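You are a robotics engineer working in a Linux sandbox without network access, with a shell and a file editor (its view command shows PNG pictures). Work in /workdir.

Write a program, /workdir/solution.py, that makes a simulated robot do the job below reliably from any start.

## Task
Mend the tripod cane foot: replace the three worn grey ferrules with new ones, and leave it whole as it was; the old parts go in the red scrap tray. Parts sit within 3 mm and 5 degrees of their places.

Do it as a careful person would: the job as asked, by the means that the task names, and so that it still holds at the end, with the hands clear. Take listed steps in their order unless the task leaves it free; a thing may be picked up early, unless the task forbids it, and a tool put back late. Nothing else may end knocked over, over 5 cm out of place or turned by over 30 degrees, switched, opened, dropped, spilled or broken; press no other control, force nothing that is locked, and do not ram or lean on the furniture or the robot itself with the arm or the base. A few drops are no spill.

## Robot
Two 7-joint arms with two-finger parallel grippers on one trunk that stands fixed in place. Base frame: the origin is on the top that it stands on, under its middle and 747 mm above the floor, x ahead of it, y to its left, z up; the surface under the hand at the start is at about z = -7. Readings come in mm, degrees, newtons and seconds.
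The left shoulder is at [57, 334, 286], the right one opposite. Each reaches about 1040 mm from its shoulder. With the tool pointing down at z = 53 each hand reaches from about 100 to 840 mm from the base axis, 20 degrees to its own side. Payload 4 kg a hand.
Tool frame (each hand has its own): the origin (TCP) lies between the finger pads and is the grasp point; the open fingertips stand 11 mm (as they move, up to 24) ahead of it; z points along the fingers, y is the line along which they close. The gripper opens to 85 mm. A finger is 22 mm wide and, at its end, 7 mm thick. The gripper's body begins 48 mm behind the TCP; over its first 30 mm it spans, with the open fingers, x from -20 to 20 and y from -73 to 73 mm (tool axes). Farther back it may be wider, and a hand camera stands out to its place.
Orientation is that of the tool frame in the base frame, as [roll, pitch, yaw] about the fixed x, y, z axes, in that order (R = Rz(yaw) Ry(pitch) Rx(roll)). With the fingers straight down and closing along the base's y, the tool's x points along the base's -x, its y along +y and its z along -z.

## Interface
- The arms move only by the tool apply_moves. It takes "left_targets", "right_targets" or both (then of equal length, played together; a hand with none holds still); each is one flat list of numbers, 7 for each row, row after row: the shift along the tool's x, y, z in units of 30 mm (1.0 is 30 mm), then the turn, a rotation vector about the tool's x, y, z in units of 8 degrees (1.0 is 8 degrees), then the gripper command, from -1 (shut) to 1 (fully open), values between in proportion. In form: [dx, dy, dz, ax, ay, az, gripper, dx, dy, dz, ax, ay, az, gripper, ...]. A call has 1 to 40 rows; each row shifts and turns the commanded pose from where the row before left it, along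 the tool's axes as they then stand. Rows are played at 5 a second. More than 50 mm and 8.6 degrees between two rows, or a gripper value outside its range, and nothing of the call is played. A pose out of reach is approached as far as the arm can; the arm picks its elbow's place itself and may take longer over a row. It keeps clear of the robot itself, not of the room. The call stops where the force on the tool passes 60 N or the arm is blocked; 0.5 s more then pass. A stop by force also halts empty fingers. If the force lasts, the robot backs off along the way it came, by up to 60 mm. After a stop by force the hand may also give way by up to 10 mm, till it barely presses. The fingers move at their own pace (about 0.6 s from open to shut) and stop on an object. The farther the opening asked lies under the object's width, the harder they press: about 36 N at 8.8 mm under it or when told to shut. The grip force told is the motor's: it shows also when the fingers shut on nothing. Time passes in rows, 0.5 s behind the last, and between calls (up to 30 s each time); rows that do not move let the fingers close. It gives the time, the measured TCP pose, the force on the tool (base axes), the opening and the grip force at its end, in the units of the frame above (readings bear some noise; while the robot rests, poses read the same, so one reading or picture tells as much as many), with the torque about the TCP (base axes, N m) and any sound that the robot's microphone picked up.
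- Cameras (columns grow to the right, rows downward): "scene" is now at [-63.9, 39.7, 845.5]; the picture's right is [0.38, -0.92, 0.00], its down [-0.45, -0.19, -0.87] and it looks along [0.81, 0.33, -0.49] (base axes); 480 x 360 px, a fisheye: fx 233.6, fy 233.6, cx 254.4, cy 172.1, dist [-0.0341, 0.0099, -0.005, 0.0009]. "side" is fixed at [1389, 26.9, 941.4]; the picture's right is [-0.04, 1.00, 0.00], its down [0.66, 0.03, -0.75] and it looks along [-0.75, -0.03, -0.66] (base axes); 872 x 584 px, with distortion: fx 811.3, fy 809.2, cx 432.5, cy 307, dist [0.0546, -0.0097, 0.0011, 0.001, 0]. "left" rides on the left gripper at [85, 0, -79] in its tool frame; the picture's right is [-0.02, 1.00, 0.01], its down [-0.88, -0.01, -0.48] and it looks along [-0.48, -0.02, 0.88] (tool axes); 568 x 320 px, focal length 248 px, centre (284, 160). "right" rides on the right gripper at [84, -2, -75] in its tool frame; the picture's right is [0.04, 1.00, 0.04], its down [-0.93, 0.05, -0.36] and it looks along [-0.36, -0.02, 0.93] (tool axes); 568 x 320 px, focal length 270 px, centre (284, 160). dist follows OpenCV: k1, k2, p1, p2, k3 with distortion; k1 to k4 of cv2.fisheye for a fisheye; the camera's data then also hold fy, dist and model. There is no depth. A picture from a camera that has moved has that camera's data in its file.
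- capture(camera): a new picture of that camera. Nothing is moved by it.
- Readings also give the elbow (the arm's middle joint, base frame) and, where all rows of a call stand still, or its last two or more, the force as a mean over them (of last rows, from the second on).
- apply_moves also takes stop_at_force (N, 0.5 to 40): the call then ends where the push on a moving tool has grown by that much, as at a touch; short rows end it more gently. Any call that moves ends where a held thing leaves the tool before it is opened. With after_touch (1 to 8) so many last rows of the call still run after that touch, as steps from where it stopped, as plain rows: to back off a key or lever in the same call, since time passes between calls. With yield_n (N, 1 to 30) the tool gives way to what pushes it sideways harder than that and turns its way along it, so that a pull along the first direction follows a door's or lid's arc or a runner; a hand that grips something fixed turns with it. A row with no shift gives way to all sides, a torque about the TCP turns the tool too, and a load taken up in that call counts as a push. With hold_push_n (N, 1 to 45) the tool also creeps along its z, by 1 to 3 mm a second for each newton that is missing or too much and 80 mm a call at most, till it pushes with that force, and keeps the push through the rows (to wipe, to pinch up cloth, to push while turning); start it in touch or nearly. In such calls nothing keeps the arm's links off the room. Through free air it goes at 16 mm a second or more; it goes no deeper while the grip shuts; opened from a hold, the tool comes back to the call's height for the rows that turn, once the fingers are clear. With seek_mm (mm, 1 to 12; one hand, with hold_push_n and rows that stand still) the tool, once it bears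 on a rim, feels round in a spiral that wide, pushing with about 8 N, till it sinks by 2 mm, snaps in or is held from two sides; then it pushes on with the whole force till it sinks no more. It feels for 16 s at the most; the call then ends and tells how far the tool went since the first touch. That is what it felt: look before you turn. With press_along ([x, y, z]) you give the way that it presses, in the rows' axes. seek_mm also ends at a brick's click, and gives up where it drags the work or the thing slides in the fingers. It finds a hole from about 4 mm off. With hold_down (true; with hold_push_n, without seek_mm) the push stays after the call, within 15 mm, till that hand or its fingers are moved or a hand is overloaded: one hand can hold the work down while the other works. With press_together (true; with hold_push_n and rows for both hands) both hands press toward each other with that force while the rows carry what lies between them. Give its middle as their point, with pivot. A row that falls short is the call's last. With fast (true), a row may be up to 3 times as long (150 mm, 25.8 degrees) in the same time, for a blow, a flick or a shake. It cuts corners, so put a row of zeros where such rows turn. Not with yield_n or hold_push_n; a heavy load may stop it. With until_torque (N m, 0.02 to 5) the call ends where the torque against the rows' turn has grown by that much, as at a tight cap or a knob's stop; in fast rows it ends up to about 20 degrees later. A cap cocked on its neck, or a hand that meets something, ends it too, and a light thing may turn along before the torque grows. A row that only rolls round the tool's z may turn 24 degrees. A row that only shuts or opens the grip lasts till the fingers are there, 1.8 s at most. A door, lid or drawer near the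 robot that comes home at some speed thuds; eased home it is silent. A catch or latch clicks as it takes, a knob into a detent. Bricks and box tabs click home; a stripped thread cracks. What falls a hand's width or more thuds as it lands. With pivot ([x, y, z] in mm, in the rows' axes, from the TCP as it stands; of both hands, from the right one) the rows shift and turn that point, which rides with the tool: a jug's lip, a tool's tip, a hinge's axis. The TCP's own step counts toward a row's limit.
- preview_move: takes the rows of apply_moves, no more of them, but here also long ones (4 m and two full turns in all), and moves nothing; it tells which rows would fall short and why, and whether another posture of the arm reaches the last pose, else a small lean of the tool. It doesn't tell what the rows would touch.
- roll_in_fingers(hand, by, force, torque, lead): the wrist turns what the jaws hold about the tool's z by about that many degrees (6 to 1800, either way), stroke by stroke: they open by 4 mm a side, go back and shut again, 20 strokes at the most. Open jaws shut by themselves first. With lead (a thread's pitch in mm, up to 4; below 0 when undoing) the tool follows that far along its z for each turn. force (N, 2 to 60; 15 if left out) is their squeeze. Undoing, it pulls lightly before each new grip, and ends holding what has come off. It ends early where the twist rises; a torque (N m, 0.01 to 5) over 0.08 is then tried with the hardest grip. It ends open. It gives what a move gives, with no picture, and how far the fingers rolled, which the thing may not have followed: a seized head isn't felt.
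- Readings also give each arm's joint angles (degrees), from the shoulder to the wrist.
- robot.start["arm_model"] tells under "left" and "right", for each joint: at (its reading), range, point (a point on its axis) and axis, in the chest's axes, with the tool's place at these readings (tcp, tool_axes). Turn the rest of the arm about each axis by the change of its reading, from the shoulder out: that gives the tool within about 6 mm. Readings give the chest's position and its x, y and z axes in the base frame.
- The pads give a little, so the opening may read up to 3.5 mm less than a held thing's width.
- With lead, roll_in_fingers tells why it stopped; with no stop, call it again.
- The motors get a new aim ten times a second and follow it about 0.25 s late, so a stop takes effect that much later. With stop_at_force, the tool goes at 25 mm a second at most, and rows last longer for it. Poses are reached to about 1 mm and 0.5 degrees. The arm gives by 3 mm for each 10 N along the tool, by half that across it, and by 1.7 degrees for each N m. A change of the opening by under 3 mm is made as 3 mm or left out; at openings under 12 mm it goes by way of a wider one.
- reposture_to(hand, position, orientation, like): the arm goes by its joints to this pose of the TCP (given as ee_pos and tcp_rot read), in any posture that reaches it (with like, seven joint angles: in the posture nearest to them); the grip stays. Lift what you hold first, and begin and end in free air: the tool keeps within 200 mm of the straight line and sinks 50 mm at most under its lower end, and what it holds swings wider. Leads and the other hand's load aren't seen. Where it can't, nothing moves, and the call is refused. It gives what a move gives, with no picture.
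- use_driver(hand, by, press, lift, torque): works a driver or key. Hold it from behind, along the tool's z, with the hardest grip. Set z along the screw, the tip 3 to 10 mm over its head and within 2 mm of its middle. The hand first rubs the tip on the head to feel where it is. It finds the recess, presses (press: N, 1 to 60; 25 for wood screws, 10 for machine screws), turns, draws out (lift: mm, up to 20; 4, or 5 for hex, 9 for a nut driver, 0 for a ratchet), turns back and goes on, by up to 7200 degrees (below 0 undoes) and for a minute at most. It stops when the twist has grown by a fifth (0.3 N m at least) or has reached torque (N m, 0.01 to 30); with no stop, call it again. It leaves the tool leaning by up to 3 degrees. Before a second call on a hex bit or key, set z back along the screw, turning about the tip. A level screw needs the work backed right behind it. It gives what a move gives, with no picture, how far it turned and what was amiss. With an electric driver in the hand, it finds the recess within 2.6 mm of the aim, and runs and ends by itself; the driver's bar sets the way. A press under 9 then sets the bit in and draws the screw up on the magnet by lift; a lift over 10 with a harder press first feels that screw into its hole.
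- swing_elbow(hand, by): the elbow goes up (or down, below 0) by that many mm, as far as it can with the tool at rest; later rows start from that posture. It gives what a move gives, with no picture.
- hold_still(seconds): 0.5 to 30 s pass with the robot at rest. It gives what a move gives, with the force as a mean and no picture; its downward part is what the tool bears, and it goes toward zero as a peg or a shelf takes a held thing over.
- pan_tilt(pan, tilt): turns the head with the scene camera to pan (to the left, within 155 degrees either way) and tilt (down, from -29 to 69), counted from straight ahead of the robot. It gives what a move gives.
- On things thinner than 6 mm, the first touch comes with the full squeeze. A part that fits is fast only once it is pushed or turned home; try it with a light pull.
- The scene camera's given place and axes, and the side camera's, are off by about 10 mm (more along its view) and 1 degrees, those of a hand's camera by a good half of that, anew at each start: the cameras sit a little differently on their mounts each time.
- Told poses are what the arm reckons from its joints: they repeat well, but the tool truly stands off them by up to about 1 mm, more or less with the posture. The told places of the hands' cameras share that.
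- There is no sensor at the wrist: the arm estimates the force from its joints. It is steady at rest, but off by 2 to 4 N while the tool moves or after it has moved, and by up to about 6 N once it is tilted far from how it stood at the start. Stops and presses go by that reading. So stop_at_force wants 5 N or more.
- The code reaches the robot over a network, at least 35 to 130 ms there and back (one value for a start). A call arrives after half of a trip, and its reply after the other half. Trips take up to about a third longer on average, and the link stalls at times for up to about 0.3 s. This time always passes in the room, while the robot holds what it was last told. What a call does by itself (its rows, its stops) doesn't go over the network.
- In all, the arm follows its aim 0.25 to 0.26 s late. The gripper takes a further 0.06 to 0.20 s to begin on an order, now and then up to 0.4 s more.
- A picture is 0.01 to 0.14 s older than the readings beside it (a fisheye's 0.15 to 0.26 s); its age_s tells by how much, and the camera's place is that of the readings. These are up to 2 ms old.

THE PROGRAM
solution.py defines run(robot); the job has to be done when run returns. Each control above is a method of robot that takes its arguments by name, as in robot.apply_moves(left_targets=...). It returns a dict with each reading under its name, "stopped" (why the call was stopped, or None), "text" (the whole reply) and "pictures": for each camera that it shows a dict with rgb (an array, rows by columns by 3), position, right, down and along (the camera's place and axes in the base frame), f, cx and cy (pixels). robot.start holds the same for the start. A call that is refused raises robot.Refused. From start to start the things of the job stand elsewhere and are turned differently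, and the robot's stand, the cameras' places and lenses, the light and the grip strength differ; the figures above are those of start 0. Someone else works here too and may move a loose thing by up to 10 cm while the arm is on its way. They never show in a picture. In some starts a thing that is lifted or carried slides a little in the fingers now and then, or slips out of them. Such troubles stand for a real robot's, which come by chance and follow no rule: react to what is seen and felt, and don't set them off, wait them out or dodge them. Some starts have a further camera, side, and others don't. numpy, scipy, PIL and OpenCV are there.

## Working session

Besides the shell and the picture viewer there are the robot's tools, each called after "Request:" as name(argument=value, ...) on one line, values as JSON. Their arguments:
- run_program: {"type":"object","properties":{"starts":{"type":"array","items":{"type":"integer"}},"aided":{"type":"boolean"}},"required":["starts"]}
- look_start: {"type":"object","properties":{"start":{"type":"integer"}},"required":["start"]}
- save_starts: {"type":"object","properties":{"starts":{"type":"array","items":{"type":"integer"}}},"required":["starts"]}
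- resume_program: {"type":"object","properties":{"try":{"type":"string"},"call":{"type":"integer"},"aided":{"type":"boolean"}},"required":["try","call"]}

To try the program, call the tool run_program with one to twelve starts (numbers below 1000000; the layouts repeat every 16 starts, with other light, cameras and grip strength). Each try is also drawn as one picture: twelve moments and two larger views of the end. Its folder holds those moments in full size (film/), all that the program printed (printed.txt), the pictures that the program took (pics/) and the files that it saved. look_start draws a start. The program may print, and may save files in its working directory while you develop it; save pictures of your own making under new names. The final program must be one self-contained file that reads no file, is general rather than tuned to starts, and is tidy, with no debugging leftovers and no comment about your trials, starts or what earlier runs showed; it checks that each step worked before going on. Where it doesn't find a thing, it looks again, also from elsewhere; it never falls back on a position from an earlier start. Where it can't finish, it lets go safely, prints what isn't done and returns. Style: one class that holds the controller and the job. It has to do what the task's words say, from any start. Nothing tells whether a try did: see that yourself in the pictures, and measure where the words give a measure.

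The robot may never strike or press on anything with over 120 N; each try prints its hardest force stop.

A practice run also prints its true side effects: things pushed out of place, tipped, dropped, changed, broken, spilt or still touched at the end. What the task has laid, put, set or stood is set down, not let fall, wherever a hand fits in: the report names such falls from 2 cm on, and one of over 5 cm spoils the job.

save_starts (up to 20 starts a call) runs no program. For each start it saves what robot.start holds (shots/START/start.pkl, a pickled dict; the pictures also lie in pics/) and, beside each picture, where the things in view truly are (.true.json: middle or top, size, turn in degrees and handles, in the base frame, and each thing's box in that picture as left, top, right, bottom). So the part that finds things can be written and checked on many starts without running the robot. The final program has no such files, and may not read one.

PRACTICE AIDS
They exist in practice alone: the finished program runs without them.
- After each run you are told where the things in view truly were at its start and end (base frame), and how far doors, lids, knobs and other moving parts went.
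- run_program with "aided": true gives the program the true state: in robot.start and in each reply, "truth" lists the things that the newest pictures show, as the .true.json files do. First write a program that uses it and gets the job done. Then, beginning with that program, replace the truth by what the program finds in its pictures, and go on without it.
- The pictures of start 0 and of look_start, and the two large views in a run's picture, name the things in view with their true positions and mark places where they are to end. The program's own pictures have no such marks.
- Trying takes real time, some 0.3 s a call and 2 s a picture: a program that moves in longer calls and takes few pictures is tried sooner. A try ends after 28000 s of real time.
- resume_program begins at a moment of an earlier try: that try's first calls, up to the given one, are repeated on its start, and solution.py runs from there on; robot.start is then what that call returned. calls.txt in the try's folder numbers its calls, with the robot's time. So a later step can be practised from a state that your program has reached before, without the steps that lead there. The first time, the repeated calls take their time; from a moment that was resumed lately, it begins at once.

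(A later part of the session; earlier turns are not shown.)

```bash
cd /workdir; cat > summ.py <<'E'
import pickle, json, glob, sys, numpy as np
for s in map(int,sys.argv[1:]):
    d=pickle.load(open(f'shots/{s}/start.pkl','rb'))
    T={}
    for f in glob.glob(f'shots/{s}/pics/*.true.json'):
        for t in json.load(open(f))['things']:
            T[(t['name'],tuple(t.get('centre',t.get('top'))))]=t
    print('==',s,list(d['pictures']), d['left_ee_pos'], d['right_ee_pos'], [(k,v['rgb'].shape,v['f']) for k,v in d['pictures'].items()])
    for k in sorted(T):
        t=T[k]; print('   ',k,t.get('size'),t.get('yaw'),t.get('tilt'),t.get('foot_top_z'))
E
python3 summ.py $(seq 0 15); python3 -c "
import pickle
d=pickle.load(open('shots/0/start.pkl','rb'))
for k,v in d.items():
    if k!='pictures': print(k,':',v)
print({k:{a:b for a,b in v.items() if a!='rgb'} for k,v in d['pictures'].items()})
"
```

```text
== 0 ['scene', 'right', 'left', 'side'] [410.0, 207.8, 363.2] [433.1, -153.5, 350.8] [('scene', (360, 480, 3), 233.6), ('right', (320, 568, 3), 269.8), ('left', (320, 568, 3), 248.5), ('side', (584, 872, 3), 811.3)]
    ('blue shorts', (546.0, 433.0, 25.0)) None None None None
    ('cane repair board', (568.0, -6.0, 13.0)) [540.0, 300.0, 40.0] 92.0 0 [-7.0, 33.0]
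    ('muscle stimulator', (353.0, -378.0, 51.0)) [240.0, 110.0, 97.0] 2.0 0 [3.0, 100.0]
    ('new black ferrule', (504.0, 135.0, 21.0)) [34.0, 34.0, 37.0] 67.0 0 [3.0, 40.0]
    ('new black ferrule', (698.0, 190.0, 21.0)) [34.0, 34.0, 37.0] -128.0 0 [3.0, 40.0]
    ('new black ferrule', (708.0, 73.0, 21.0)) [34.0, 34.0, 37.0] 115.0 0 [3.0, 40.0]
    ('red scrap tray', (607.0, -198.0, 18.0)) [120.0, 170.0, 30.0] -97.0 0 [3.0, 33.0]
    ('scrap', (607.0, -198.0, 7.0)) [114.0, 164.0] -97.0 None None
    ('suction unit', (613.0, -370.0, 51.0)) [240.0, 110.0, 97.0] 2.0 0 [3.0, 100.0]
    ('tripod cane foot', (543.0, -7.0, 52.0)) [187.0, 163.0, 94.0] 92.0 0 [5.0, 99.0]
    ('worn grey ferrule', (473.0, -9.0, 91.0)) [34.0, 34.0, 37.0] 92.0 0 [73.0, 110.0]
    ('worn grey ferrule', (612.0, 77.0, 91.0)) [34.0, 34.0, 37.0] 92.0 0 [73.0, 110.0]
    ('worn grey ferrule', (617.0, -87.0, 91.0)) [34.0, 34.0, 37.0] 92.0 0 [73.0, 110.0]
== 1 ['scene', 'right', 'left', 'side'] [345.9, 147.9, 388.8] [474.7, -266.4, 345.6] [('scene', (360, 480, 3), 244.5), ('right', (320, 568, 3), 247.2), ('left', (320, 568, 3), 242.0), ('side', (584, 872, 3), 700.6)]
    ('black lead', (448.0, -554.0, 11.0)) None None None None
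    ('cane repair board', (457.0, -23.0, 17.0)) [540.0, 300.0, 40.0] 102.0 0 [-3.0, 37.0]
    ('electrotherapy board', (456.0, -488.0, 2.0)) [540.0, 300.0, 10.0] 12.0 0 [-3.0, 7.0]
    ('green lead', (456.0, -486.0, 9.0)) None None None None
    ('muscle stimulator', (310.0, -426.0, 55.0)) [240.0, 110.0, 97.0] 12.0 0 [7.0, 104.0]
    ('new black ferrule', (412.0, 219.0, 25.0)) [34.0, 34.0, 37.0] -22.0 0 [7.0, 44.0]
    ('new black ferrule', (564.0, 72.0, 25.0)) [34.0, 34.0, 37.0] -4.0 0 [7.0, 44.0]
    ('new black ferrule', (590.0, -79.0, 25.0)) [34.0, 34.0, 37.0] -125.0 0 [7.0, 44.0]
    ('red scrap tray', (476.0, -228.0, 22.0)) [120.0, 170.0, 30.0] -73.0 0 [7.0, 37.0]
    ('scrap', (476.0, -228.0, 11.0)) [114.0, 164.0] -73.0 None None
    ('suction unit', (565.0, -373.0, 55.0)) [240.0, 110.0, 97.0] 12.0 0 [7.0, 104.0]
    ('tripod cane foot', (433.0, -28.0, 56.0)) [187.0, 163.0, 94.0] 102.0 0 [9.0, 103.0]
    ('worn grey ferrule', (364.0, -42.0, 95.0)) [34.0, 34.0, 37.0] 102.0 0 [77.0, 114.0]
    ('worn grey ferrule', (486.0, 67.0, 95.0)) [34.0, 34.0, 37.0] 102.0 0 [77.0, 114.0]
    ('worn grey ferrule', (519.0, -94.0, 95.0)) [34.0, 34.0, 37.0] 102.0 0 [77.0, 114.0]
    ('yellow lead', (463.0, -510.0, 9.0)) None None None None
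== 2 ['scene', 'right', 'left', 'side'] [424.6, 177.6, 364.3] [418.0, -191.7, 368.3] [('scene', (360, 480, 3), 241.0), ('right', (320, 568, 3), 256.7), ('left', (320, 568, 3), 275.3), ('side', (584, 872, 3), 733.0)]
    ('blue shorts', (453.0, 401.0, 27.0)) None None None None
    ('cane repair board', (493.0, -37.0, 14.0)) [540.0, 300.0, 40.0] 94.0 0 [-6.0, 34.0]
    ('muscle stimulator', (294.0, -417.0, 52.0)) [240.0, 110.0, 97.0] 4.0 0 [4.0, 101.0]
    ('new black ferrule', (522.0, 208.0, 22.0)) [34.0, 34.0, 37.0] -110.0 0 [4.0, 41.0]
    ('new black ferrule', (591.0, 38.0, 22.0)) [34.0, 34.0, 37.0] -86.0 0 [4.0, 41.0]
    ('new black ferrule', (612.0, 143.0, 22.0)) [34.0, 34.0, 37.0] -34.0 0 [4.0, 41.0]
    ('red scrap tray', (487.0, -210.0, 19.0)) [120.0, 170.0, 30.0] -93.0 0 [4.0, 34.0]
    ('scrap', (487.0, -210.0, 8.0)) [114.0, 164.0] -93.0 None None
    ('suction unit', (554.0, -398.0, 52.0)) [240.0, 110.0, 97.0] 4.0 0 [4.0, 101.0]
    ('tripod cane foot', (469.0, -38.0, 53.0)) [187.0, 163.0, 94.0] 94.0 0 [6.0, 100.0]
    ('worn grey ferrule', (398.0, -43.0, 92.0)) [34.0, 34.0, 37.0] 94.0 0 [74.0, 111.0]
    ('worn grey ferrule', (534.0, 48.0, 92.0)) [34.0, 34.0, 37.0] 94.0 0 [74.0, 111.0]
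    ('worn grey ferrule', (546.0, -115.0, 92.0)) [34.0, 34.0, 37.0] 94.0 0 [74.0, 111.0]
== 3 ['scene', 'right', 'left', 'side'] [433.8, 152.6, 303.2] [431.7, -157.9, 357.9] [('scene', (360, 480, 3), 237.4), ('right', (320, 568, 3), 260.3), ('left', (320, 568, 3), 257.3), ('side', (584, 872, 3), 772.8)]
    ('blue shorts', (468.0, 448.0, 32.0)) None None None None
    ('cane repair board', (556.0, 17.0, 19.0)) [540.0, 300.0, 40.0] 100.0 0 [-1.0, 39.0]
    ('muscle stimulator', (401.0, -382.0, 57.0)) [240.0, 110.0, 97.0] 10.0 0 [9.0, 106.0]
    ('new black ferrule', (444.0, 110.0, 27.0)) [34.0, 34.0, 37.0] 158.0 0 [9.0, 46.0]
    ('new black ferrule', (678.0, 20.0, 27.0)) [34.0, 34.0, 37.0] -23.0 0 [9.0, 46.0]
    ('new black ferrule', (686.0, 138.0, 27.0)) [34.0, 34.0, 37.0] 102.0 0 [9.0, 46.0]
    ('red scrap tray', (590.0, -166.0, 24.0)) [120.0, 170.0, 30.0] -83.0 0 [9.0, 39.0]
    ('scrap', (590.0, -166.0, 13.0)) [114.0, 164.0] -83.0 None None
    ('suction unit', (656.0, -335.0, 57.0)) [240.0, 110.0, 97.0] 10.0 0 [9.0, 106.0]
    ('tripod cane foot', (533.0, 13.0, 58.0)) [187.0, 163.0, 94.0] 100.0 0 [11.0, 105.0]
    ('worn grey ferrule', (463.0, 0.0, 97.0)) [34.0, 34.0, 37.0] 100.0 0 [79.0, 116.0]
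    ('worn grey ferrule', (588.0, 107.0, 97.0)) [34.0, 34.0, 37.0] 100.0 0 [79.0, 116.0]
    ('worn grey ferrule', (617.0, -55.0, 97.0)) [34.0, 34.0, 37.0] 100.0 0 [79.0, 116.0]
== 4 ['scene', 'right', 'left', 'side'] [478.0, 258.8, 345.8] [440.9, -131.0, 345.9] [('scene', (360, 480, 3), 231.1), ('right', (320, 568, 3), 252.5), ('left', (320, 568, 3), 267.0), ('side', (584, 872, 3), 795.3)]
    ('blue shorts', (370.0, 408.0, 23.0)) None None None None
    ('cane repair board', (470.0, -20.0, 10.0)) [540.0, 300.0, 40.0] 102.0 0 [-10.0, 30.0]
    ('muscle stimulator', (326.0, -424.0, 49.0)) [240.0, 110.0, 97.0] 12.0 0 [0.0, 97.0]
    ('new black ferrule', (385.0, 163.0, 19.0)) [34.0, 34.0, 37.0] 114.0 0 [0.0, 37.0]
    ('new black ferrule', (501.0, 149.0, 19.0)) [34.0, 34.0, 37.0] 170.0 0 [0.0, 37.0]
    ('new black ferrule', (582.0, 155.0, 19.0)) [34.0, 34.0, 37.0] 71.0 0 [0.0, 37.0]
    ('red scrap tray', (487.0, -188.0, 15.0)) [120.0, 170.0, 30.0] -86.0 0 [0.0, 30.0]
    ('scrap', (487.0, -188.0, 4.0)) [114.0, 164.0] -86.0 None None
    ('suction unit', (580.0, -370.0, 49.0)) [240.0, 110.0, 97.0] 12.0 0 [0.0, 97.0]
    ('tripod cane foot', (446.0, -25.0, 49.0)) [187.0, 163.0, 94.0] 102.0 0 [2.0, 96.0]
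    ('worn grey ferrule', (377.0, -39.0, 89.0)) [34.0, 34.0, 37.0] 102.0 0 [70.0, 107.0]
    ('worn grey ferrule', (499.0, 70.0, 89.0)) [34.0, 34.0, 37.0] 102.0 0 [70.0, 107.0]
    ('worn grey ferrule', (533.0, -90.0, 89.0)) [34.0, 34.0, 37.0] 102.0 0 [70.0, 107.0]
== 5 ['scene', 'right', 'left', 'side'] [436.1, 146.2, 327.9] [420.1, -187.4, 344.8] [('scene', (360, 480, 3), 252.6), ('right', (320, 568, 3), 286.2), ('left', (320, 568, 3), 278.7), ('side', (584, 872, 3), 697.3)]
    ('blue shorts', (306.0, 359.0, 24.0)) None None None None
    ('cane repair board', (539.0, -14.0, 11.0)) [540.0, 300.0, 40.0] 121.0 0 [-9.0, 31.0]
    ('muscle stimulator', (531.0, -443.0, 49.0)) [240.0, 110.0, 97.0] 31.0 0 [1.0, 98.0]
    ('new black ferrule', (355.0, 7.0, 19.0)) [34.0, 34.0, 37.0] 116.0 0 [1.0, 38.0]
    ('new black ferrule', (539.0, 182.0, 19.0)) [34.0, 34.0, 37.0] 41.0 0 [1.0, 38.0]
    ('new black ferrule', (598.0, 95.0, 19.0)) [34.0, 34.0, 37.0] 74.0 0 [1.0, 38.0]
    ('red scrap tray', (629.0, -181.0, 16.0)) [120.0, 170.0, 30.0] 134.0 0 [1.0, 31.0]
    ('scrap', (629.0, -181.0, 5.0)) [114.0, 164.0] 134.0 None None
    ('tripod cane foot', (518.0, -27.0, 50.0)) [187.0, 163.0, 94.0] 121.0 0 [3.0, 97.0]
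    ('worn grey ferrule', (457.0, -63.0, 89.0)) [34.0, 34.0, 37.0] 121.0 0 [71.0, 108.0]
    ('worn grey ferrule', (537.0, 80.0, 89.0)) [34.0, 34.0, 37.0] 121.0 0 [71.0, 108.0]
    ('worn grey ferrule', (621.0, -61.0, 89.0)) [34.0, 34.0, 37.0] 121.0 0 [71.0, 108.0]
== 6 ['scene', 'right', 'left', 'side'] [490.7, 235.0, 290.3] [481.3, -252.7, 308.1] [('scene', (360, 480, 3), 229.0), ('right', (320, 568, 3), 245.0), ('left', (320, 568, 3), 245.8), ('side', (584, 872, 3), 740.3)]
    ('blue shorts', (517.0, 395.0, 31.0)) None None None None
    ('cane repair board', (565.0, -42.0, 18.0)) [540.0, 300.0, 40.0] 95.0 0 [-2.0, 38.0]
    ('electrotherapy board', (510.0, -504.0, 3.0)) [540.0, 300.0, 10.0] 5.0 0 [-2.0, 8.0]
    ('green lead', (513.0, -511.0, 11.0)) None None None None
    ('muscle stimulator', (372.0, -425.0, 57.0)) [240.0, 110.0, 97.0] 5.0 0 [8.0, 105.0]
    ('new black ferrule', (401.0, 133.0, 27.0)) [34.0, 34.0, 37.0] -130.0 0 [8.0, 45.0]
    ('new black ferrule', (502.0, 128.0, 27.0)) [34.0, 34.0, 37.0] -21.0 0 [8.0, 45.0]
    ('new black ferrule', (620.0, 105.0, 27.0)) [34.0, 34.0, 37.0] -30.0 0 [8.0, 45.0]
    ('red scrap tray', (578.0, -231.0, 23.0)) [120.0, 170.0, 30.0] 102.0 0 [8.0, 38.0]
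    ('scrap', (578.0, -231.0, 12.0)) [114.0, 164.0] 102.0 None None
    ('suction unit', (631.0, -403.0, 57.0)) [240.0, 110.0, 97.0] 5.0 0 [8.0, 105.0]
    ('tripod cane foot', (540.0, -44.0, 57.0)) [187.0, 163.0, 94.0] 95.0 0 [10.0, 104.0]
    ('worn grey ferrule', (470.0, -50.0, 97.0)) [34.0, 34.0, 37.0] 95.0 0 [78.0, 115.0]
    ('worn grey ferrule', (604.0, 44.0, 97.0)) [34.0, 34.0, 37.0] 95.0 0 [78.0, 115.0]
    ('worn grey ferrule', (619.0, -120.0, 97.0)) [34.0, 34.0, 37.0] 95.0 0 [78.0, 115.0]
    ('yellow lead', (508.0, -539.0, 11.0)) None None None None
== 7 ['scene', 'right', 'left', 'side'] [433.4, 153.1, 288.9] [418.0, -191.7, 333.0] [('scene', (360, 480, 3), 235.6), ('right', (320, 568, 3), 268.7), ('left', (320, 568, 3), 252.0), ('side', (584, 872, 3), 718.5)]
    ('blue shorts', (447.0, 385.0, 28.0)) None None None None
    ('cane repair board', (496.0, -52.0, 15.0)) [540.0, 300.0, 40.0] 95.0 0 [-5.0, 35.0]
    ('muscle stimulator', (305.0, -436.0, 54.0)) [240.0, 110.0, 97.0] 5.0 0 [5.0, 102.0]
    ('new black ferrule', (377.0, 142.0, 24.0)) [34.0, 34.0, 37.0] 83.0 0 [5.0, 42.0]
    ('new black ferrule', (485.0, 184.0, 24.0)) [34.0, 34.0, 37.0] -114.0 0 [5.0, 42.0]
    ('new black ferrule', (612.0, -37.0, 24.0)) [34.0, 34.0, 37.0] 96.0 0 [5.0, 42.0]
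    ('red scrap tray', (486.0, -230.0, 20.0)) [120.0, 170.0, 30.0] -83.0 0 [5.0, 35.0]
    ('scrap', (486.0, -230.0, 9.0)) [114.0, 164.0] -83.0 None None
    ('suction unit', (563.0, -412.0, 54.0)) [240.0, 110.0, 97.0] 5.0 0 [5.0, 102.0]
    ('tripod cane foot', (472.0, -54.0, 54.0)) [187.0, 163.0, 94.0] 95.0 0 [7.0, 101.0]
    ('worn grey ferrule', (401.0, -61.0, 94.0)) [34.0, 34.0, 37.0] 95.0 0 [75.0, 112.0]
    ('worn grey ferrule', (535.0, 34.0, 94.0)) [34.0, 34.0, 37.0] 95.0 0 [75.0, 112.0]
    ('worn grey ferrule', (550.0, -130.0, 94.0)) [34.0, 34.0, 37.0] 95.0 0 [75.0, 112.0]
== 8 ['scene', 'right', 'left', 'side'] [414.4, 200.2, 347.6] [355.3, -121.2, 366.3] [('scene', (360, 480, 3), 252.7), ('right', (320, 568, 3), 242.2), ('left', (320, 568, 3), 266.2), ('side', (584, 872, 3), 819.4)]
    ('blue shorts', (517.0, 457.0, 24.0)) None None None None
    ('cane repair board', (513.0, 18.0, 11.0)) [540.0, 300.0, 40.0] 88.0 0 [-9.0, 31.0]
    ('muscle stimulator', (277.0, -340.0, 50.0)) [240.0, 110.0, 97.0] -2.0 0 [1.0, 98.0]
    ('new black ferrule', (466.0, 167.0, 20.0)) [34.0, 34.0, 37.0] 86.0 0 [1.0, 38.0]
    ('new black ferrule', (636.0, 93.0, 20.0)) [34.0, 34.0, 37.0] -128.0 0 [1.0, 38.0]
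    ('new black ferrule', (683.0, 157.0, 10.0)) [34.0, 34.0, 37.0] -179.0 0 [-9.0, 28.0]
    ('red scrap tray', (499.0, -187.0, 16.0)) [120.0, 170.0, 30.0] -90.0 0 [1.0, 31.0]
    ('scrap', (499.0, -187.0, 5.0)) [114.0, 164.0] -90.0 None None
    ('suction unit', (537.0, -348.0, 50.0)) [240.0, 110.0, 97.0] -2.0 0 [1.0, 98.0]
    ('tripod cane foot', (489.0, 18.0, 50.0)) [187.0, 163.0, 94.0] 88.0 0 [3.0, 97.0]
    ('worn grey ferrule', (418.0, 21.0, 90.0)) [34.0, 34.0, 37.0] 88.0 0 [71.0, 108.0]
    ('worn grey ferrule', (557.0, -66.0, 90.0)) [34.0, 34.0, 37.0] 88.0 0 [71.0, 108.0]
    ('worn grey ferrule', (562.0, 98.0, 90.0)) [34.0, 34.0, 37.0] 88.0 0 [71.0, 108.0]
== 9 ['scene', 'right', 'left', 'side'] [437.2, 141.6, 323.0] [416.0, -196.5, 380.0] [('scene', (360, 480, 3), 234.6), ('right', (320, 568, 3), 251.2), ('left', (320, 568, 3), 233.6), ('side', (584, 872, 3), 795.3)]
    ('blue shorts', (593.0, 398.0, 26.0)) None None None None
    ('cane repair board', (567.0, -41.0, 14.0)) [540.0, 300.0, 40.0] 86.0 0 [-6.0, 34.0]
    ('muscle stimulator', (314.0, -387.0, 52.0)) [240.0, 110.0, 97.0] -4.0 0 [4.0, 101.0]
    ('new black ferrule', (507.0, 217.0, 22.0)) [34.0, 34.0, 37.0] 45.0 0 [4.0, 41.0]
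    ('new black ferrule', (733.0, -44.0, 12.0)) [34.0, 34.0, 37.0] -135.0 0 [-6.0, 31.0]
    ('new black ferrule', (746.0, 70.0, 12.0)) [34.0, 34.0, 37.0] -83.0 0 [-6.0, 31.0]
    ('red scrap tray', (553.0, -227.0, 19.0)) [120.0, 170.0, 30.0] 74.0 0 [4.0, 34.0]
    ('scrap', (553.0, -227.0, 8.0)) [114.0, 164.0] 74.0 None None
    ('suction unit', (574.0, -408.0, 52.0)) [240.0, 110.0, 97.0] -4.0 0 [4.0, 101.0]
    ('tripod cane foot', (543.0, -39.0, 53.0)) [187.0, 163.0, 94.0] 86.0 0 [6.0, 100.0]
    ('worn grey ferrule', (473.0, -34.0, 92.0)) [34.0, 34.0, 37.0] 86.0 0 [74.0, 111.0]
    ('worn grey ferrule', (608.0, -127.0, 92.0)) [34.0, 34.0, 37.0] 86.0 0 [74.0, 111.0]
    ('worn grey ferrule', (621.0, 37.0, 92.0)) [34.0, 34.0, 37.0] 86.0 0 [74.0, 111.0]
== 10 ['scene', 'right', 'left', 'side'] [477.8, 259.0, 297.5] [482.3, -251.5, 319.2] [('scene', (360, 480, 3), 235.7), ('right', (320, 568, 3), 282.0), ('left', (320, 568, 3), 265.8), ('side', (584, 872, 3), 723.2)]
    ('blue shorts', (479.0, 415.0, 29.0)) None None None None
    ('cane repair board', (525.0, -23.0, 16.0)) [540.0, 300.0, 40.0] 95.0 0 [-4.0, 36.0]
    ('electrotherapy board', (468.0, -484.0, 1.0)) [540.0, 300.0, 10.0] 5.0 0 [-4.0, 6.0]
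    ('green lead', (470.0, -505.0, 9.0)) None None None None
    ('muscle stimulator', (331.0, -405.0, 55.0)) [240.0, 110.0, 97.0] 5.0 0 [6.0, 103.0]
    ('new black ferrule', (395.0, 193.0, 25.0)) [34.0, 34.0, 37.0] -91.0 0 [6.0, 43.0]
    ('new black ferrule', (625.0, -74.0, 25.0)) [34.0, 34.0, 37.0] 144.0 0 [6.0, 43.0]
    ('new black ferrule', (626.0, 199.0, 25.0)) [34.0, 34.0, 37.0] 99.0 0 [6.0, 43.0]
    ('red scrap tray', (531.0, -218.0, 21.0)) [120.0, 170.0, 30.0] -72.0 0 [6.0, 36.0]
    ('scrap', (531.0, -218.0, 10.0)) [114.0, 164.0] -72.0 None None
    ('suction unit', (590.0, -384.0, 55.0)) [240.0, 110.0, 97.0] 5.0 0 [6.0, 103.0]
    ('tripod cane foot', (501.0, -25.0, 55.0)) [187.0, 163.0, 94.0] 95.0 0 [8.0, 102.0]
    ('worn grey ferrule', (430.0, -31.0, 95.0)) [34.0, 34.0, 37.0] 95.0 0 [76.0, 113.0]
    ('worn grey ferrule', (565.0, 63.0, 95.0)) [34.0, 34.0, 37.0] 95.0 0 [76.0, 113.0]
    ('worn grey ferrule', (578.0, -101.0, 95.0)) [34.0, 34.0, 37.0] 95.0 0 [76.0, 113.0]
    ('yellow lead', (443.0, -526.0, 9.0)) None None None None
== 11 ['scene', 'right', 'left', 'side'] [424.5, 176.9, 292.4] [442.0, -127.8, 287.3] [('scene', (360, 480, 3), 235.4), ('right', (320, 568, 3), 259.3), ('left', (320, 568, 3), 267.4), ('side', (584, 872, 3), 787.4)]
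    ('blue shorts', (571.0, 468.0, 27.0)) None None None None
    ('cane repair board', (549.0, 29.0, 14.0)) [540.0, 300.0, 40.0] 86.0 0 [-6.0, 34.0]
    ('electrotherapy board', (421.0, -418.0, -1.0)) [540.0, 300.0, 10.0] -4.0 0 [-6.0, 4.0]
    ('green lead', (422.0, -416.0, 7.0)) None None None None
    ('muscle stimulator', (298.0, -319.0, 53.0)) [240.0, 110.0, 97.0] -4.0 0 [4.0, 101.0]
    ('new black ferrule', (428.0, 212.0, 23.0)) [34.0, 34.0, 37.0] -64.0 0 [4.0, 41.0]
    ('new black ferrule', (666.0, 54.0, 23.0)) [34.0, 34.0, 37.0] 138.0 0 [4.0, 41.0]
    ('new black ferrule', (700.0, 115.0, 23.0)) [34.0, 34.0, 37.0] 144.0 0 [4.0, 41.0]
    ('red scrap tray', (506.0, -151.0, 19.0)) [120.0, 170.0, 30.0] -94.0 0 [4.0, 34.0]
    ('scrap', (506.0, -151.0, 8.0)) [114.0, 164.0] -94.0 None None
    ('suction unit', (558.0, -338.0, 53.0)) [240.0, 110.0, 97.0] -4.0 0 [4.0, 101.0]
    ('tripod cane foot', (525.0, 31.0, 53.0)) [187.0, 163.0, 94.0] 86.0 0 [6.0, 100.0]
    ('worn grey ferrule', (454.0, 36.0, 93.0)) [34.0, 34.0, 37.0] 86.0 0 [74.0, 111.0]
    ('worn grey ferrule', (590.0, -56.0, 93.0)) [34.0, 34.0, 37.0] 86.0 0 [74.0, 111.0]
    ('worn grey ferrule', (601.0, 107.0, 93.0)) [34.0, 34.0, 37.0] 86.0 0 [74.0, 111.0]
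    ('yellow lead', (414.0, -456.0, 7.0)) None None None None
== 12 ['scene', 'right', 'left', 'side'] [453.6, 298.8, 313.4] [364.4, -92.1, 341.7] [('scene', (360, 480, 3), 247.1), ('right', (320, 568, 3), 229.6), ('left', (320, 568, 3), 252.4), ('side', (584, 872, 3), 683.9)]
    ('blue shorts', (474.0, 521.0, 24.0)) None None None None
    ('cane repair board', (542.0, 87.0, 11.0)) [540.0, 300.0, 40.0] 98.0 0 [-9.0, 31.0]
    ('green plug', (289.0, -383.0, 9.0)) [14.0, 14.0, 48.0] 64.0 89 [0.0, 17.0]
    ('muscle stimulator', (368.0, -305.0, 50.0)) [240.0, 110.0, 97.0] 8.0 0 [1.0, 98.0]
    ('new black ferrule', (381.0, 287.0, 20.0)) [34.0, 34.0, 37.0] -136.0 0 [1.0, 38.0]
    ('new black ferrule', (564.0, 225.0, 20.0)) [34.0, 34.0, 37.0] 43.0 0 [1.0, 38.0]
    ('new black ferrule', (643.0, 186.0, 20.0)) [34.0, 34.0, 37.0] -161.0 0 [1.0, 38.0]
    ('red scrap tray', (612.0, -93.0, 16.0)) [120.0, 170.0, 30.0] 97.0 0 [1.0, 31.0]
    ('scrap', (612.0, -93.0, 5.0)) [114.0, 164.0] 97.0 None None
    ('suction unit', (625.0, -270.0, 50.0)) [240.0, 110.0, 97.0] 8.0 0 [1.0, 98.0]
    ('tripod cane foot', (518.0, 84.0, 50.0)) [187.0, 163.0, 94.0] 98.0 0 [3.0, 97.0]
    ('worn grey ferrule', (448.0, 74.0, 90.0)) [34.0, 34.0, 37.0] 98.0 0 [71.0, 108.0]
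    ('worn grey ferrule', (578.0, 174.0, 90.0)) [34.0, 34.0, 37.0] 98.0 0 [71.0, 108.0]
    ('worn grey ferrule', (599.0, 12.0, 90.0)) [34.0, 34.0, 37.0] 98.0 0 [71.0, 108.0]
== 13 ['scene', 'right', 'left', 'side'] [439.8, 134.3, 321.9] [429.8, -163.5, 318.7] [('scene', (360, 480, 3), 238.3), ('right', (320, 568, 3), 255.3), ('left', (320, 568, 3), 281.6), ('side', (584, 872, 3), 683.9)]
    ('blue shorts', (419.0, 430.0, 27.0)) None None None None
    ('cane repair board', (490.0, -4.0, 14.0)) [540.0, 300.0, 40.0] 98.0 0 [-6.0, 34.0]
    ('electrotherapy board', (459.0, -468.0, -1.0)) [540.0, 300.0, 10.0] 8.0 0 [-6.0, 4.0]
    ('green lead', (458.0, -482.0, 8.0)) None None None None
    ('muscle stimulator', (318.0, -397.0, 53.0)) [240.0, 110.0, 97.0] 8.0 0 [4.0, 101.0]
    ('new black ferrule', (343.0, 171.0, 23.0)) [34.0, 34.0, 37.0] 108.0 0 [4.0, 41.0]
    ('new black ferrule', (595.0, 44.0, 23.0)) [34.0, 34.0, 37.0] -70.0 0 [4.0, 41.0]
    ('new black ferrule', (616.0, -100.0, 23.0)) [34.0, 34.0, 37.0] 174.0 0 [4.0, 41.0]
    ('red scrap tray', (488.0, -196.0, 19.0)) [120.0, 170.0, 30.0] -85.0 0 [4.0, 34.0]
    ('scrap', (488.0, -196.0, 8.0)) [114.0, 164.0] -85.0 None None
    ('suction unit', (575.0, -361.0, 53.0)) [240.0, 110.0, 97.0] 8.0 0 [4.0, 101.0]
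    ('tripod cane foot', (466.0, -8.0, 53.0)) [187.0, 163.0, 94.0] 98.0 0 [6.0, 100.0]
    ('worn grey ferrule', (396.0, -18.0, 93.0)) [34.0, 34.0, 37.0] 98.0 0 [74.0, 111.0]
    ('worn grey ferrule', (525.0, 83.0, 93.0)) [34.0, 34.0, 37.0] 98.0 0 [74.0, 111.0]
    ('worn grey ferrule', (548.0, -79.0, 93.0)) [34.0, 34.0, 37.0] 98.0 0 [74.0, 111.0]
== 14 ['scene', 'right', 'left', 'side'] [438.5, 138.8, 319.9] [413.6, -201.8, 390.7] [('scene', (360, 480, 3), 221.8), ('right', (320, 568, 3), 252.0), ('left', (320, 568, 3), 277.7), ('side', (584, 872, 3), 723.4)]
    ('blue shorts', (578.0, 383.0, 26.0)) None None None None
    ('cane repair board', (547.0, -56.0, 14.0)) [540.0, 300.0, 40.0] 85.0 0 [-6.0, 34.0]
    ('muscle stimulator', (289.0, -398.0, 52.0)) [240.0, 110.0, 97.0] -5.0 0 [4.0, 101.0]
    ('new black ferrule', (416.0, 32.0, 22.0)) [34.0, 34.0, 37.0] -126.0 0 [4.0, 41.0]
    ('new black ferrule', (563.0, 81.0, 22.0)) [34.0, 34.0, 37.0] 160.0 0 [4.0, 41.0]
    ('new black ferrule', (672.0, 157.0, 22.0)) [34.0, 34.0, 37.0] -28.0 0 [4.0, 41.0]
    ('red scrap tray', (515.0, -234.0, 19.0)) [120.0, 170.0, 30.0] -108.0 0 [4.0, 34.0]
    ('scrap', (515.0, -234.0, 8.0)) [114.0, 164.0] -108.0 None None
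    ('suction unit', (548.0, -422.0, 52.0)) [240.0, 110.0, 97.0] -5.0 0 [4.0, 101.0]
    ('tripod cane foot', (523.0, -54.0, 53.0)) [187.0, 163.0, 94.0] 85.0 0 [6.0, 100.0]
    ('worn grey ferrule', (452.0, -47.0, 92.0)) [34.0, 34.0, 37.0] 85.0 0 [74.0, 111.0]
    ('worn grey ferrule', (586.0, -142.0, 92.0)) [34.0, 34.0, 37.0] 85.0 0 [74.0, 111.0]
    ('worn grey ferrule', (601.0, 22.0, 92.0)) [34.0, 34.0, 37.0] 85.0 0 [74.0, 111.0]
== 15 ['scene', 'right', 'left', 'side'] [424.5, 175.6, 342.5] [434.9, -148.5, 280.7] [('scene', (360, 480, 3), 239.6), ('right', (320, 568, 3), 262.5), ('left', (320, 568, 3), 247.5), ('side', (584, 872, 3), 739.5)]
    ('blue shorts', (382.0, 417.0, 24.0)) None None None None
    ('cane repair board', (460.0, -16.0, 11.0)) [540.0, 300.0, 40.0] 99.0 0 [-9.0, 31.0]
    ('electrotherapy board', (438.0, -480.0, -4.0)) [540.0, 300.0, 10.0] 9.0 0 [-9.0, 1.0]
    ('green lead', (416.0, -500.0, 5.0)) None None None None
    ('muscle stimulator', (295.0, -412.0, 50.0)) [240.0, 110.0, 97.0] 9.0 0 [1.0, 98.0]
    ('new black ferrule', (415.0, 204.0, 20.0)) [34.0, 34.0, 37.0] -48.0 0 [1.0, 38.0]
    ('new black ferrule', (544.0, 250.0, 20.0)) [34.0, 34.0, 37.0] 101.0 0 [1.0, 38.0]
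    ('new black ferrule', (601.0, -47.0, 20.0)) [34.0, 34.0, 37.0] -123.0 0 [1.0, 38.0]
    ('red scrap tray', (472.0, -205.0, 16.0)) [120.0, 170.0, 30.0] -71.0 0 [1.0, 31.0]
    ('scrap', (472.0, -205.0, 5.0)) [114.0, 164.0] -71.0 None None
    ('suction unit', (552.0, -371.0, 50.0)) [240.0, 110.0, 97.0] 9.0 0 [1.0, 98.0]
    ('tripod cane foot', (436.0, -20.0, 50.0)) [187.0, 163.0, 94.0] 99.0 0 [3.0, 97.0]
    ('worn grey ferrule', (366.0, -31.0, 90.0)) [34.0, 34.0, 37.0] 99.0 0 [71.0, 108.0]
    ('worn grey ferrule', (494.0, 72.0, 90.0)) [34.0, 34.0, 37.0] 99.0 0 [71.0, 108.0]
    ('worn grey ferrule', (520.0, -90.0, 90.0)) [34.0, 34.0, 37.0] 99.0 0 [71.0, 108.0]
stopped : None
text : clock: 0.0
left_ee_pos: [410.0, 207.8, 363.2]
left_tcp_rot: [-179.9, -0.1, -180.0]
left_contact_force: [0.0, 0.0, 0.0]
left_ft_torque: [0.0, 0.0, 0.0]
left_grip_width: 85.2
left_gripper_force: 0.0
left_joint angles: [-35.2, 26.2, -83.4, 86.0, 25.9, 90.7, 132.9]
left_elbow: [201.1, 442.9, 666.3]
right_ee_pos: [433.1, -153.5, 350.8]
right_tcp_rot: [180.0, 0.0, -180.0]
right_contact_force: [0.0, 0.0, 0.0]
right_ft_torque: [0.0, 0.0, 0.0]
right_grip_width: 85.2
right_gripper_force: 0.1
right_joint angles: [1.1, 16.6, -33.1, 81.6, 9.0, 84.4, 146.0]
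right_elbow: [176.9, -334.1, 690.0]
chest position: [0.4, -0.0, 285.9]
chest axes: [[1.0, 0.0001, 0.0], [-0.0001, 1.0, 0.0], [0.0, 0.0, 1.0]]
head pan, tilt: [22.5, 29.1]
clock : 0.0
left_ee_pos : [410.0, 207.8, 363.2]
left_tcp_rot : [-179.9, -0.1, -180.0]
left_contact_force : [0.0, 0.0, 0.0]
left_ft_torque : [0.0, 0.0, 0.0]
left_grip_width : 85.2
left_gripper_force : 0.0
left_joint angles : [-35.2, 26.2, -83.4, 86.0, 25.9, 90.7, 132.9]
left_elbow : [201.1, 442.9, 666.3]
right_ee_pos : [433.1, -153.5, 350.8]
right_tcp_rot : [180.0, 0.0, -180.0]
right_contact_force : [0.0, 0.0, 0.0]
right_ft_torque : [0.0, 0.0, 0.0]
right_grip_width : 85.2
right_gripper_force : 0.1
right_joint angles : [1.1, 16.6, -33.1, 81.6, 9.0, 84.4, 146.0]
right_elbow : [176.9, -334.1, 690.0]
chest position : [0.4, -0.0, 285.9]
chest axes : [[1.0, 0.0001, 0.0], [-0.0001, 1.0, 0.0], [0.0, 0.0, 1.0]]
head pan, tilt : [22.5, 29.1]
arm_model : {'left': {'at': [-35.22, 26.2, -83.41, 85.99, 25.91, 90.66, 132.9], 'range': [[-175.0, 175.0], [-126.0, 126.0], [-175.0, 175.0], [2.0, 145.0], [-175.0, 175.0], [-117.0, 117.0], [-175.0, 175.0]], 'point': [[60.0, 330.0, -128.3], [56.9, 334.4, 0.0], [129.1, 393.2, 188.8], [200.8, 442.9, 380.3], [338.4, 286.3, 385.7], [410.4, 208.6, 387.0], [410.1, 208.2, 219.5]], 'axis': [[0.0, 0.0, -1.0], [-0.5767, 0.817, 0.0], [0.3608, 0.2546, 0.8972], [0.662, 0.6078, -0.4387], [0.6806, -0.7325, 0.0122], [0.7326, 0.6807, -0.0019], [-0.001, -0.0017, -1.0]], 'slides': [False, False, False, False, False, False, False], 'tcp': [410.0, 207.9, 77.5], 'tool_axes': [[-1.0, 0.0001, 0.001], [0.0001, 1.0, -0.0017], [-0.001, -0.0017, -1.0]]}, 'right': {'at': [1.13, 16.65, -33.06, 81.6, 9.02, 84.41, 146.04], 'range': [[-175.0, 175.0], [-126.0, 126.0], [-175.0, 175.0], [2.0, 145.0], [-175.0, 175.0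], [-117.0, 117.0], [-175.0, 175.0]], 'point': [[60.0, -330.0, -128.3], [60.1, -335.4, 0.0], [120.5, -340.6, 201.6], [177.3, -334.1, 404.2], [345.9, -212.9, 384.8], [433.2, -153.8, 374.5], [433.1, -153.7, 207.0]], 'axis': [[0.0, 0.0, 1.0], [-0.0198, 0.9998, 0.0], [-0.2864, -0.0057, -0.9581], [-0.5392, 0.8276, 0.1563], [-0.8254, -0.5561, 0.0975], [-0.5588, 0.8293, 0.0003], [0.0002, -0.0002, 1.0]], 'slides': [False, False, False, False, False, False, False], 'tcp': [433.1, -153.6, 65.0], 'tool_axes': [[-1.0, -0.0001, 0.0002], [-0.0001, 1.0, 0.0002], [-0.0002, 0.0002, -1.0]]}}
{'scene': {'position': array([-63.9,  39.7, 845.5]), 'right': array([ 0.3827, -0.9239,  0.    ]), 'down': array([-0.4499, -0.1864, -0.8734]), 'along': array([ 0.8069,  0.3343, -0.487 ]), 'f': 233.6, 'cx': 254.4, 'cy': 172.1, 'fy': 233.6, 'dist': array([-0.0341,  0.0099, -0.005 ,  0.0009]), 'model': 'fisheye', 'age_s': 0.261}, 'right': {'position': array([ 348.9, -155.6,  425.1]), 'right': array([-0.042 ,  0.9984, -0.0378]), 'down': array([0.9332, 0.0527, 0.3554]), 'along': array([ 0.3569, -0.0203, -0.934 ]), 'f': 269.8, 'cx': 284.0, 'cy': 160.0, 'age_s': 0.12}, 'left': {'position': array([323.9, 207.7, 442.3]), 'right': array([ 0.0192,  0.9998, -0.0102]), 'down': array([ 0.8797, -0.0121,  0.4753]), 'along': array([ 0.4751, -0.0182, -0.8798]), 'f': 248.5, 'cx': 284.0, 'cy': 160.0, 'age_s': 0.128}, 'side': {'position': array([1389. ,   26.9,  941.4]), 'right': array([-0.04  ,  0.9992,  0.    ]), 'down': array([ 0.6611,  0.0265, -0.7498]), 'along': array([-0.7492, -0.03  , -0.6616]), 'f': 811.3, 'cx': 432.5, 'cy': 307.0, 'fy': 809.2, 'dist': array([ 0.0546, -0.0097,  0.0011,  0.001 ,  0.    ]), 'model': 'radial', 'age_s': 0.138}}
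```

```bash
cd /workdir; python3 -c "
import cv2, numpy as np
for n,rng in enumerate([range(0,8),range(8,16)]):
    rows=[]
    for s in rng:
        rows.append(np.hstack([cv2.imread(f'shots/{s}/pics/000_{c}.png') for c in ('right','left')]))
    print([r.shape for r in rows])
    cv2.imwrite(f'm{n}.png',np.hstack([np.vstack(rows[:4]),np.vstack(rows[4:])]))
ims=[cv2.resize(cv2.imread(f'shots/{s}/pics/000_side.png'),(500,335)) for s in range(16)]
cv2.imwrite('m2.png',np.vstack([np.hstack(ims[i:i+4]) for i in range(0,16,4)]))
"
```

```text
[(320, 1136, 3), (320, 1136, 3), (320, 1136, 3), (320, 1136, 3), (320, 1136, 3), (320, 1136, 3), (320, 1136, 3), (320, 1136, 3)]
[(320, 1136, 3), (320, 1136, 3), (320, 1136, 3), (320, 1136, 3), (320, 1136, 3), (320, 1136, 3), (320, 1136, 3), (320, 1136, 3)]
```

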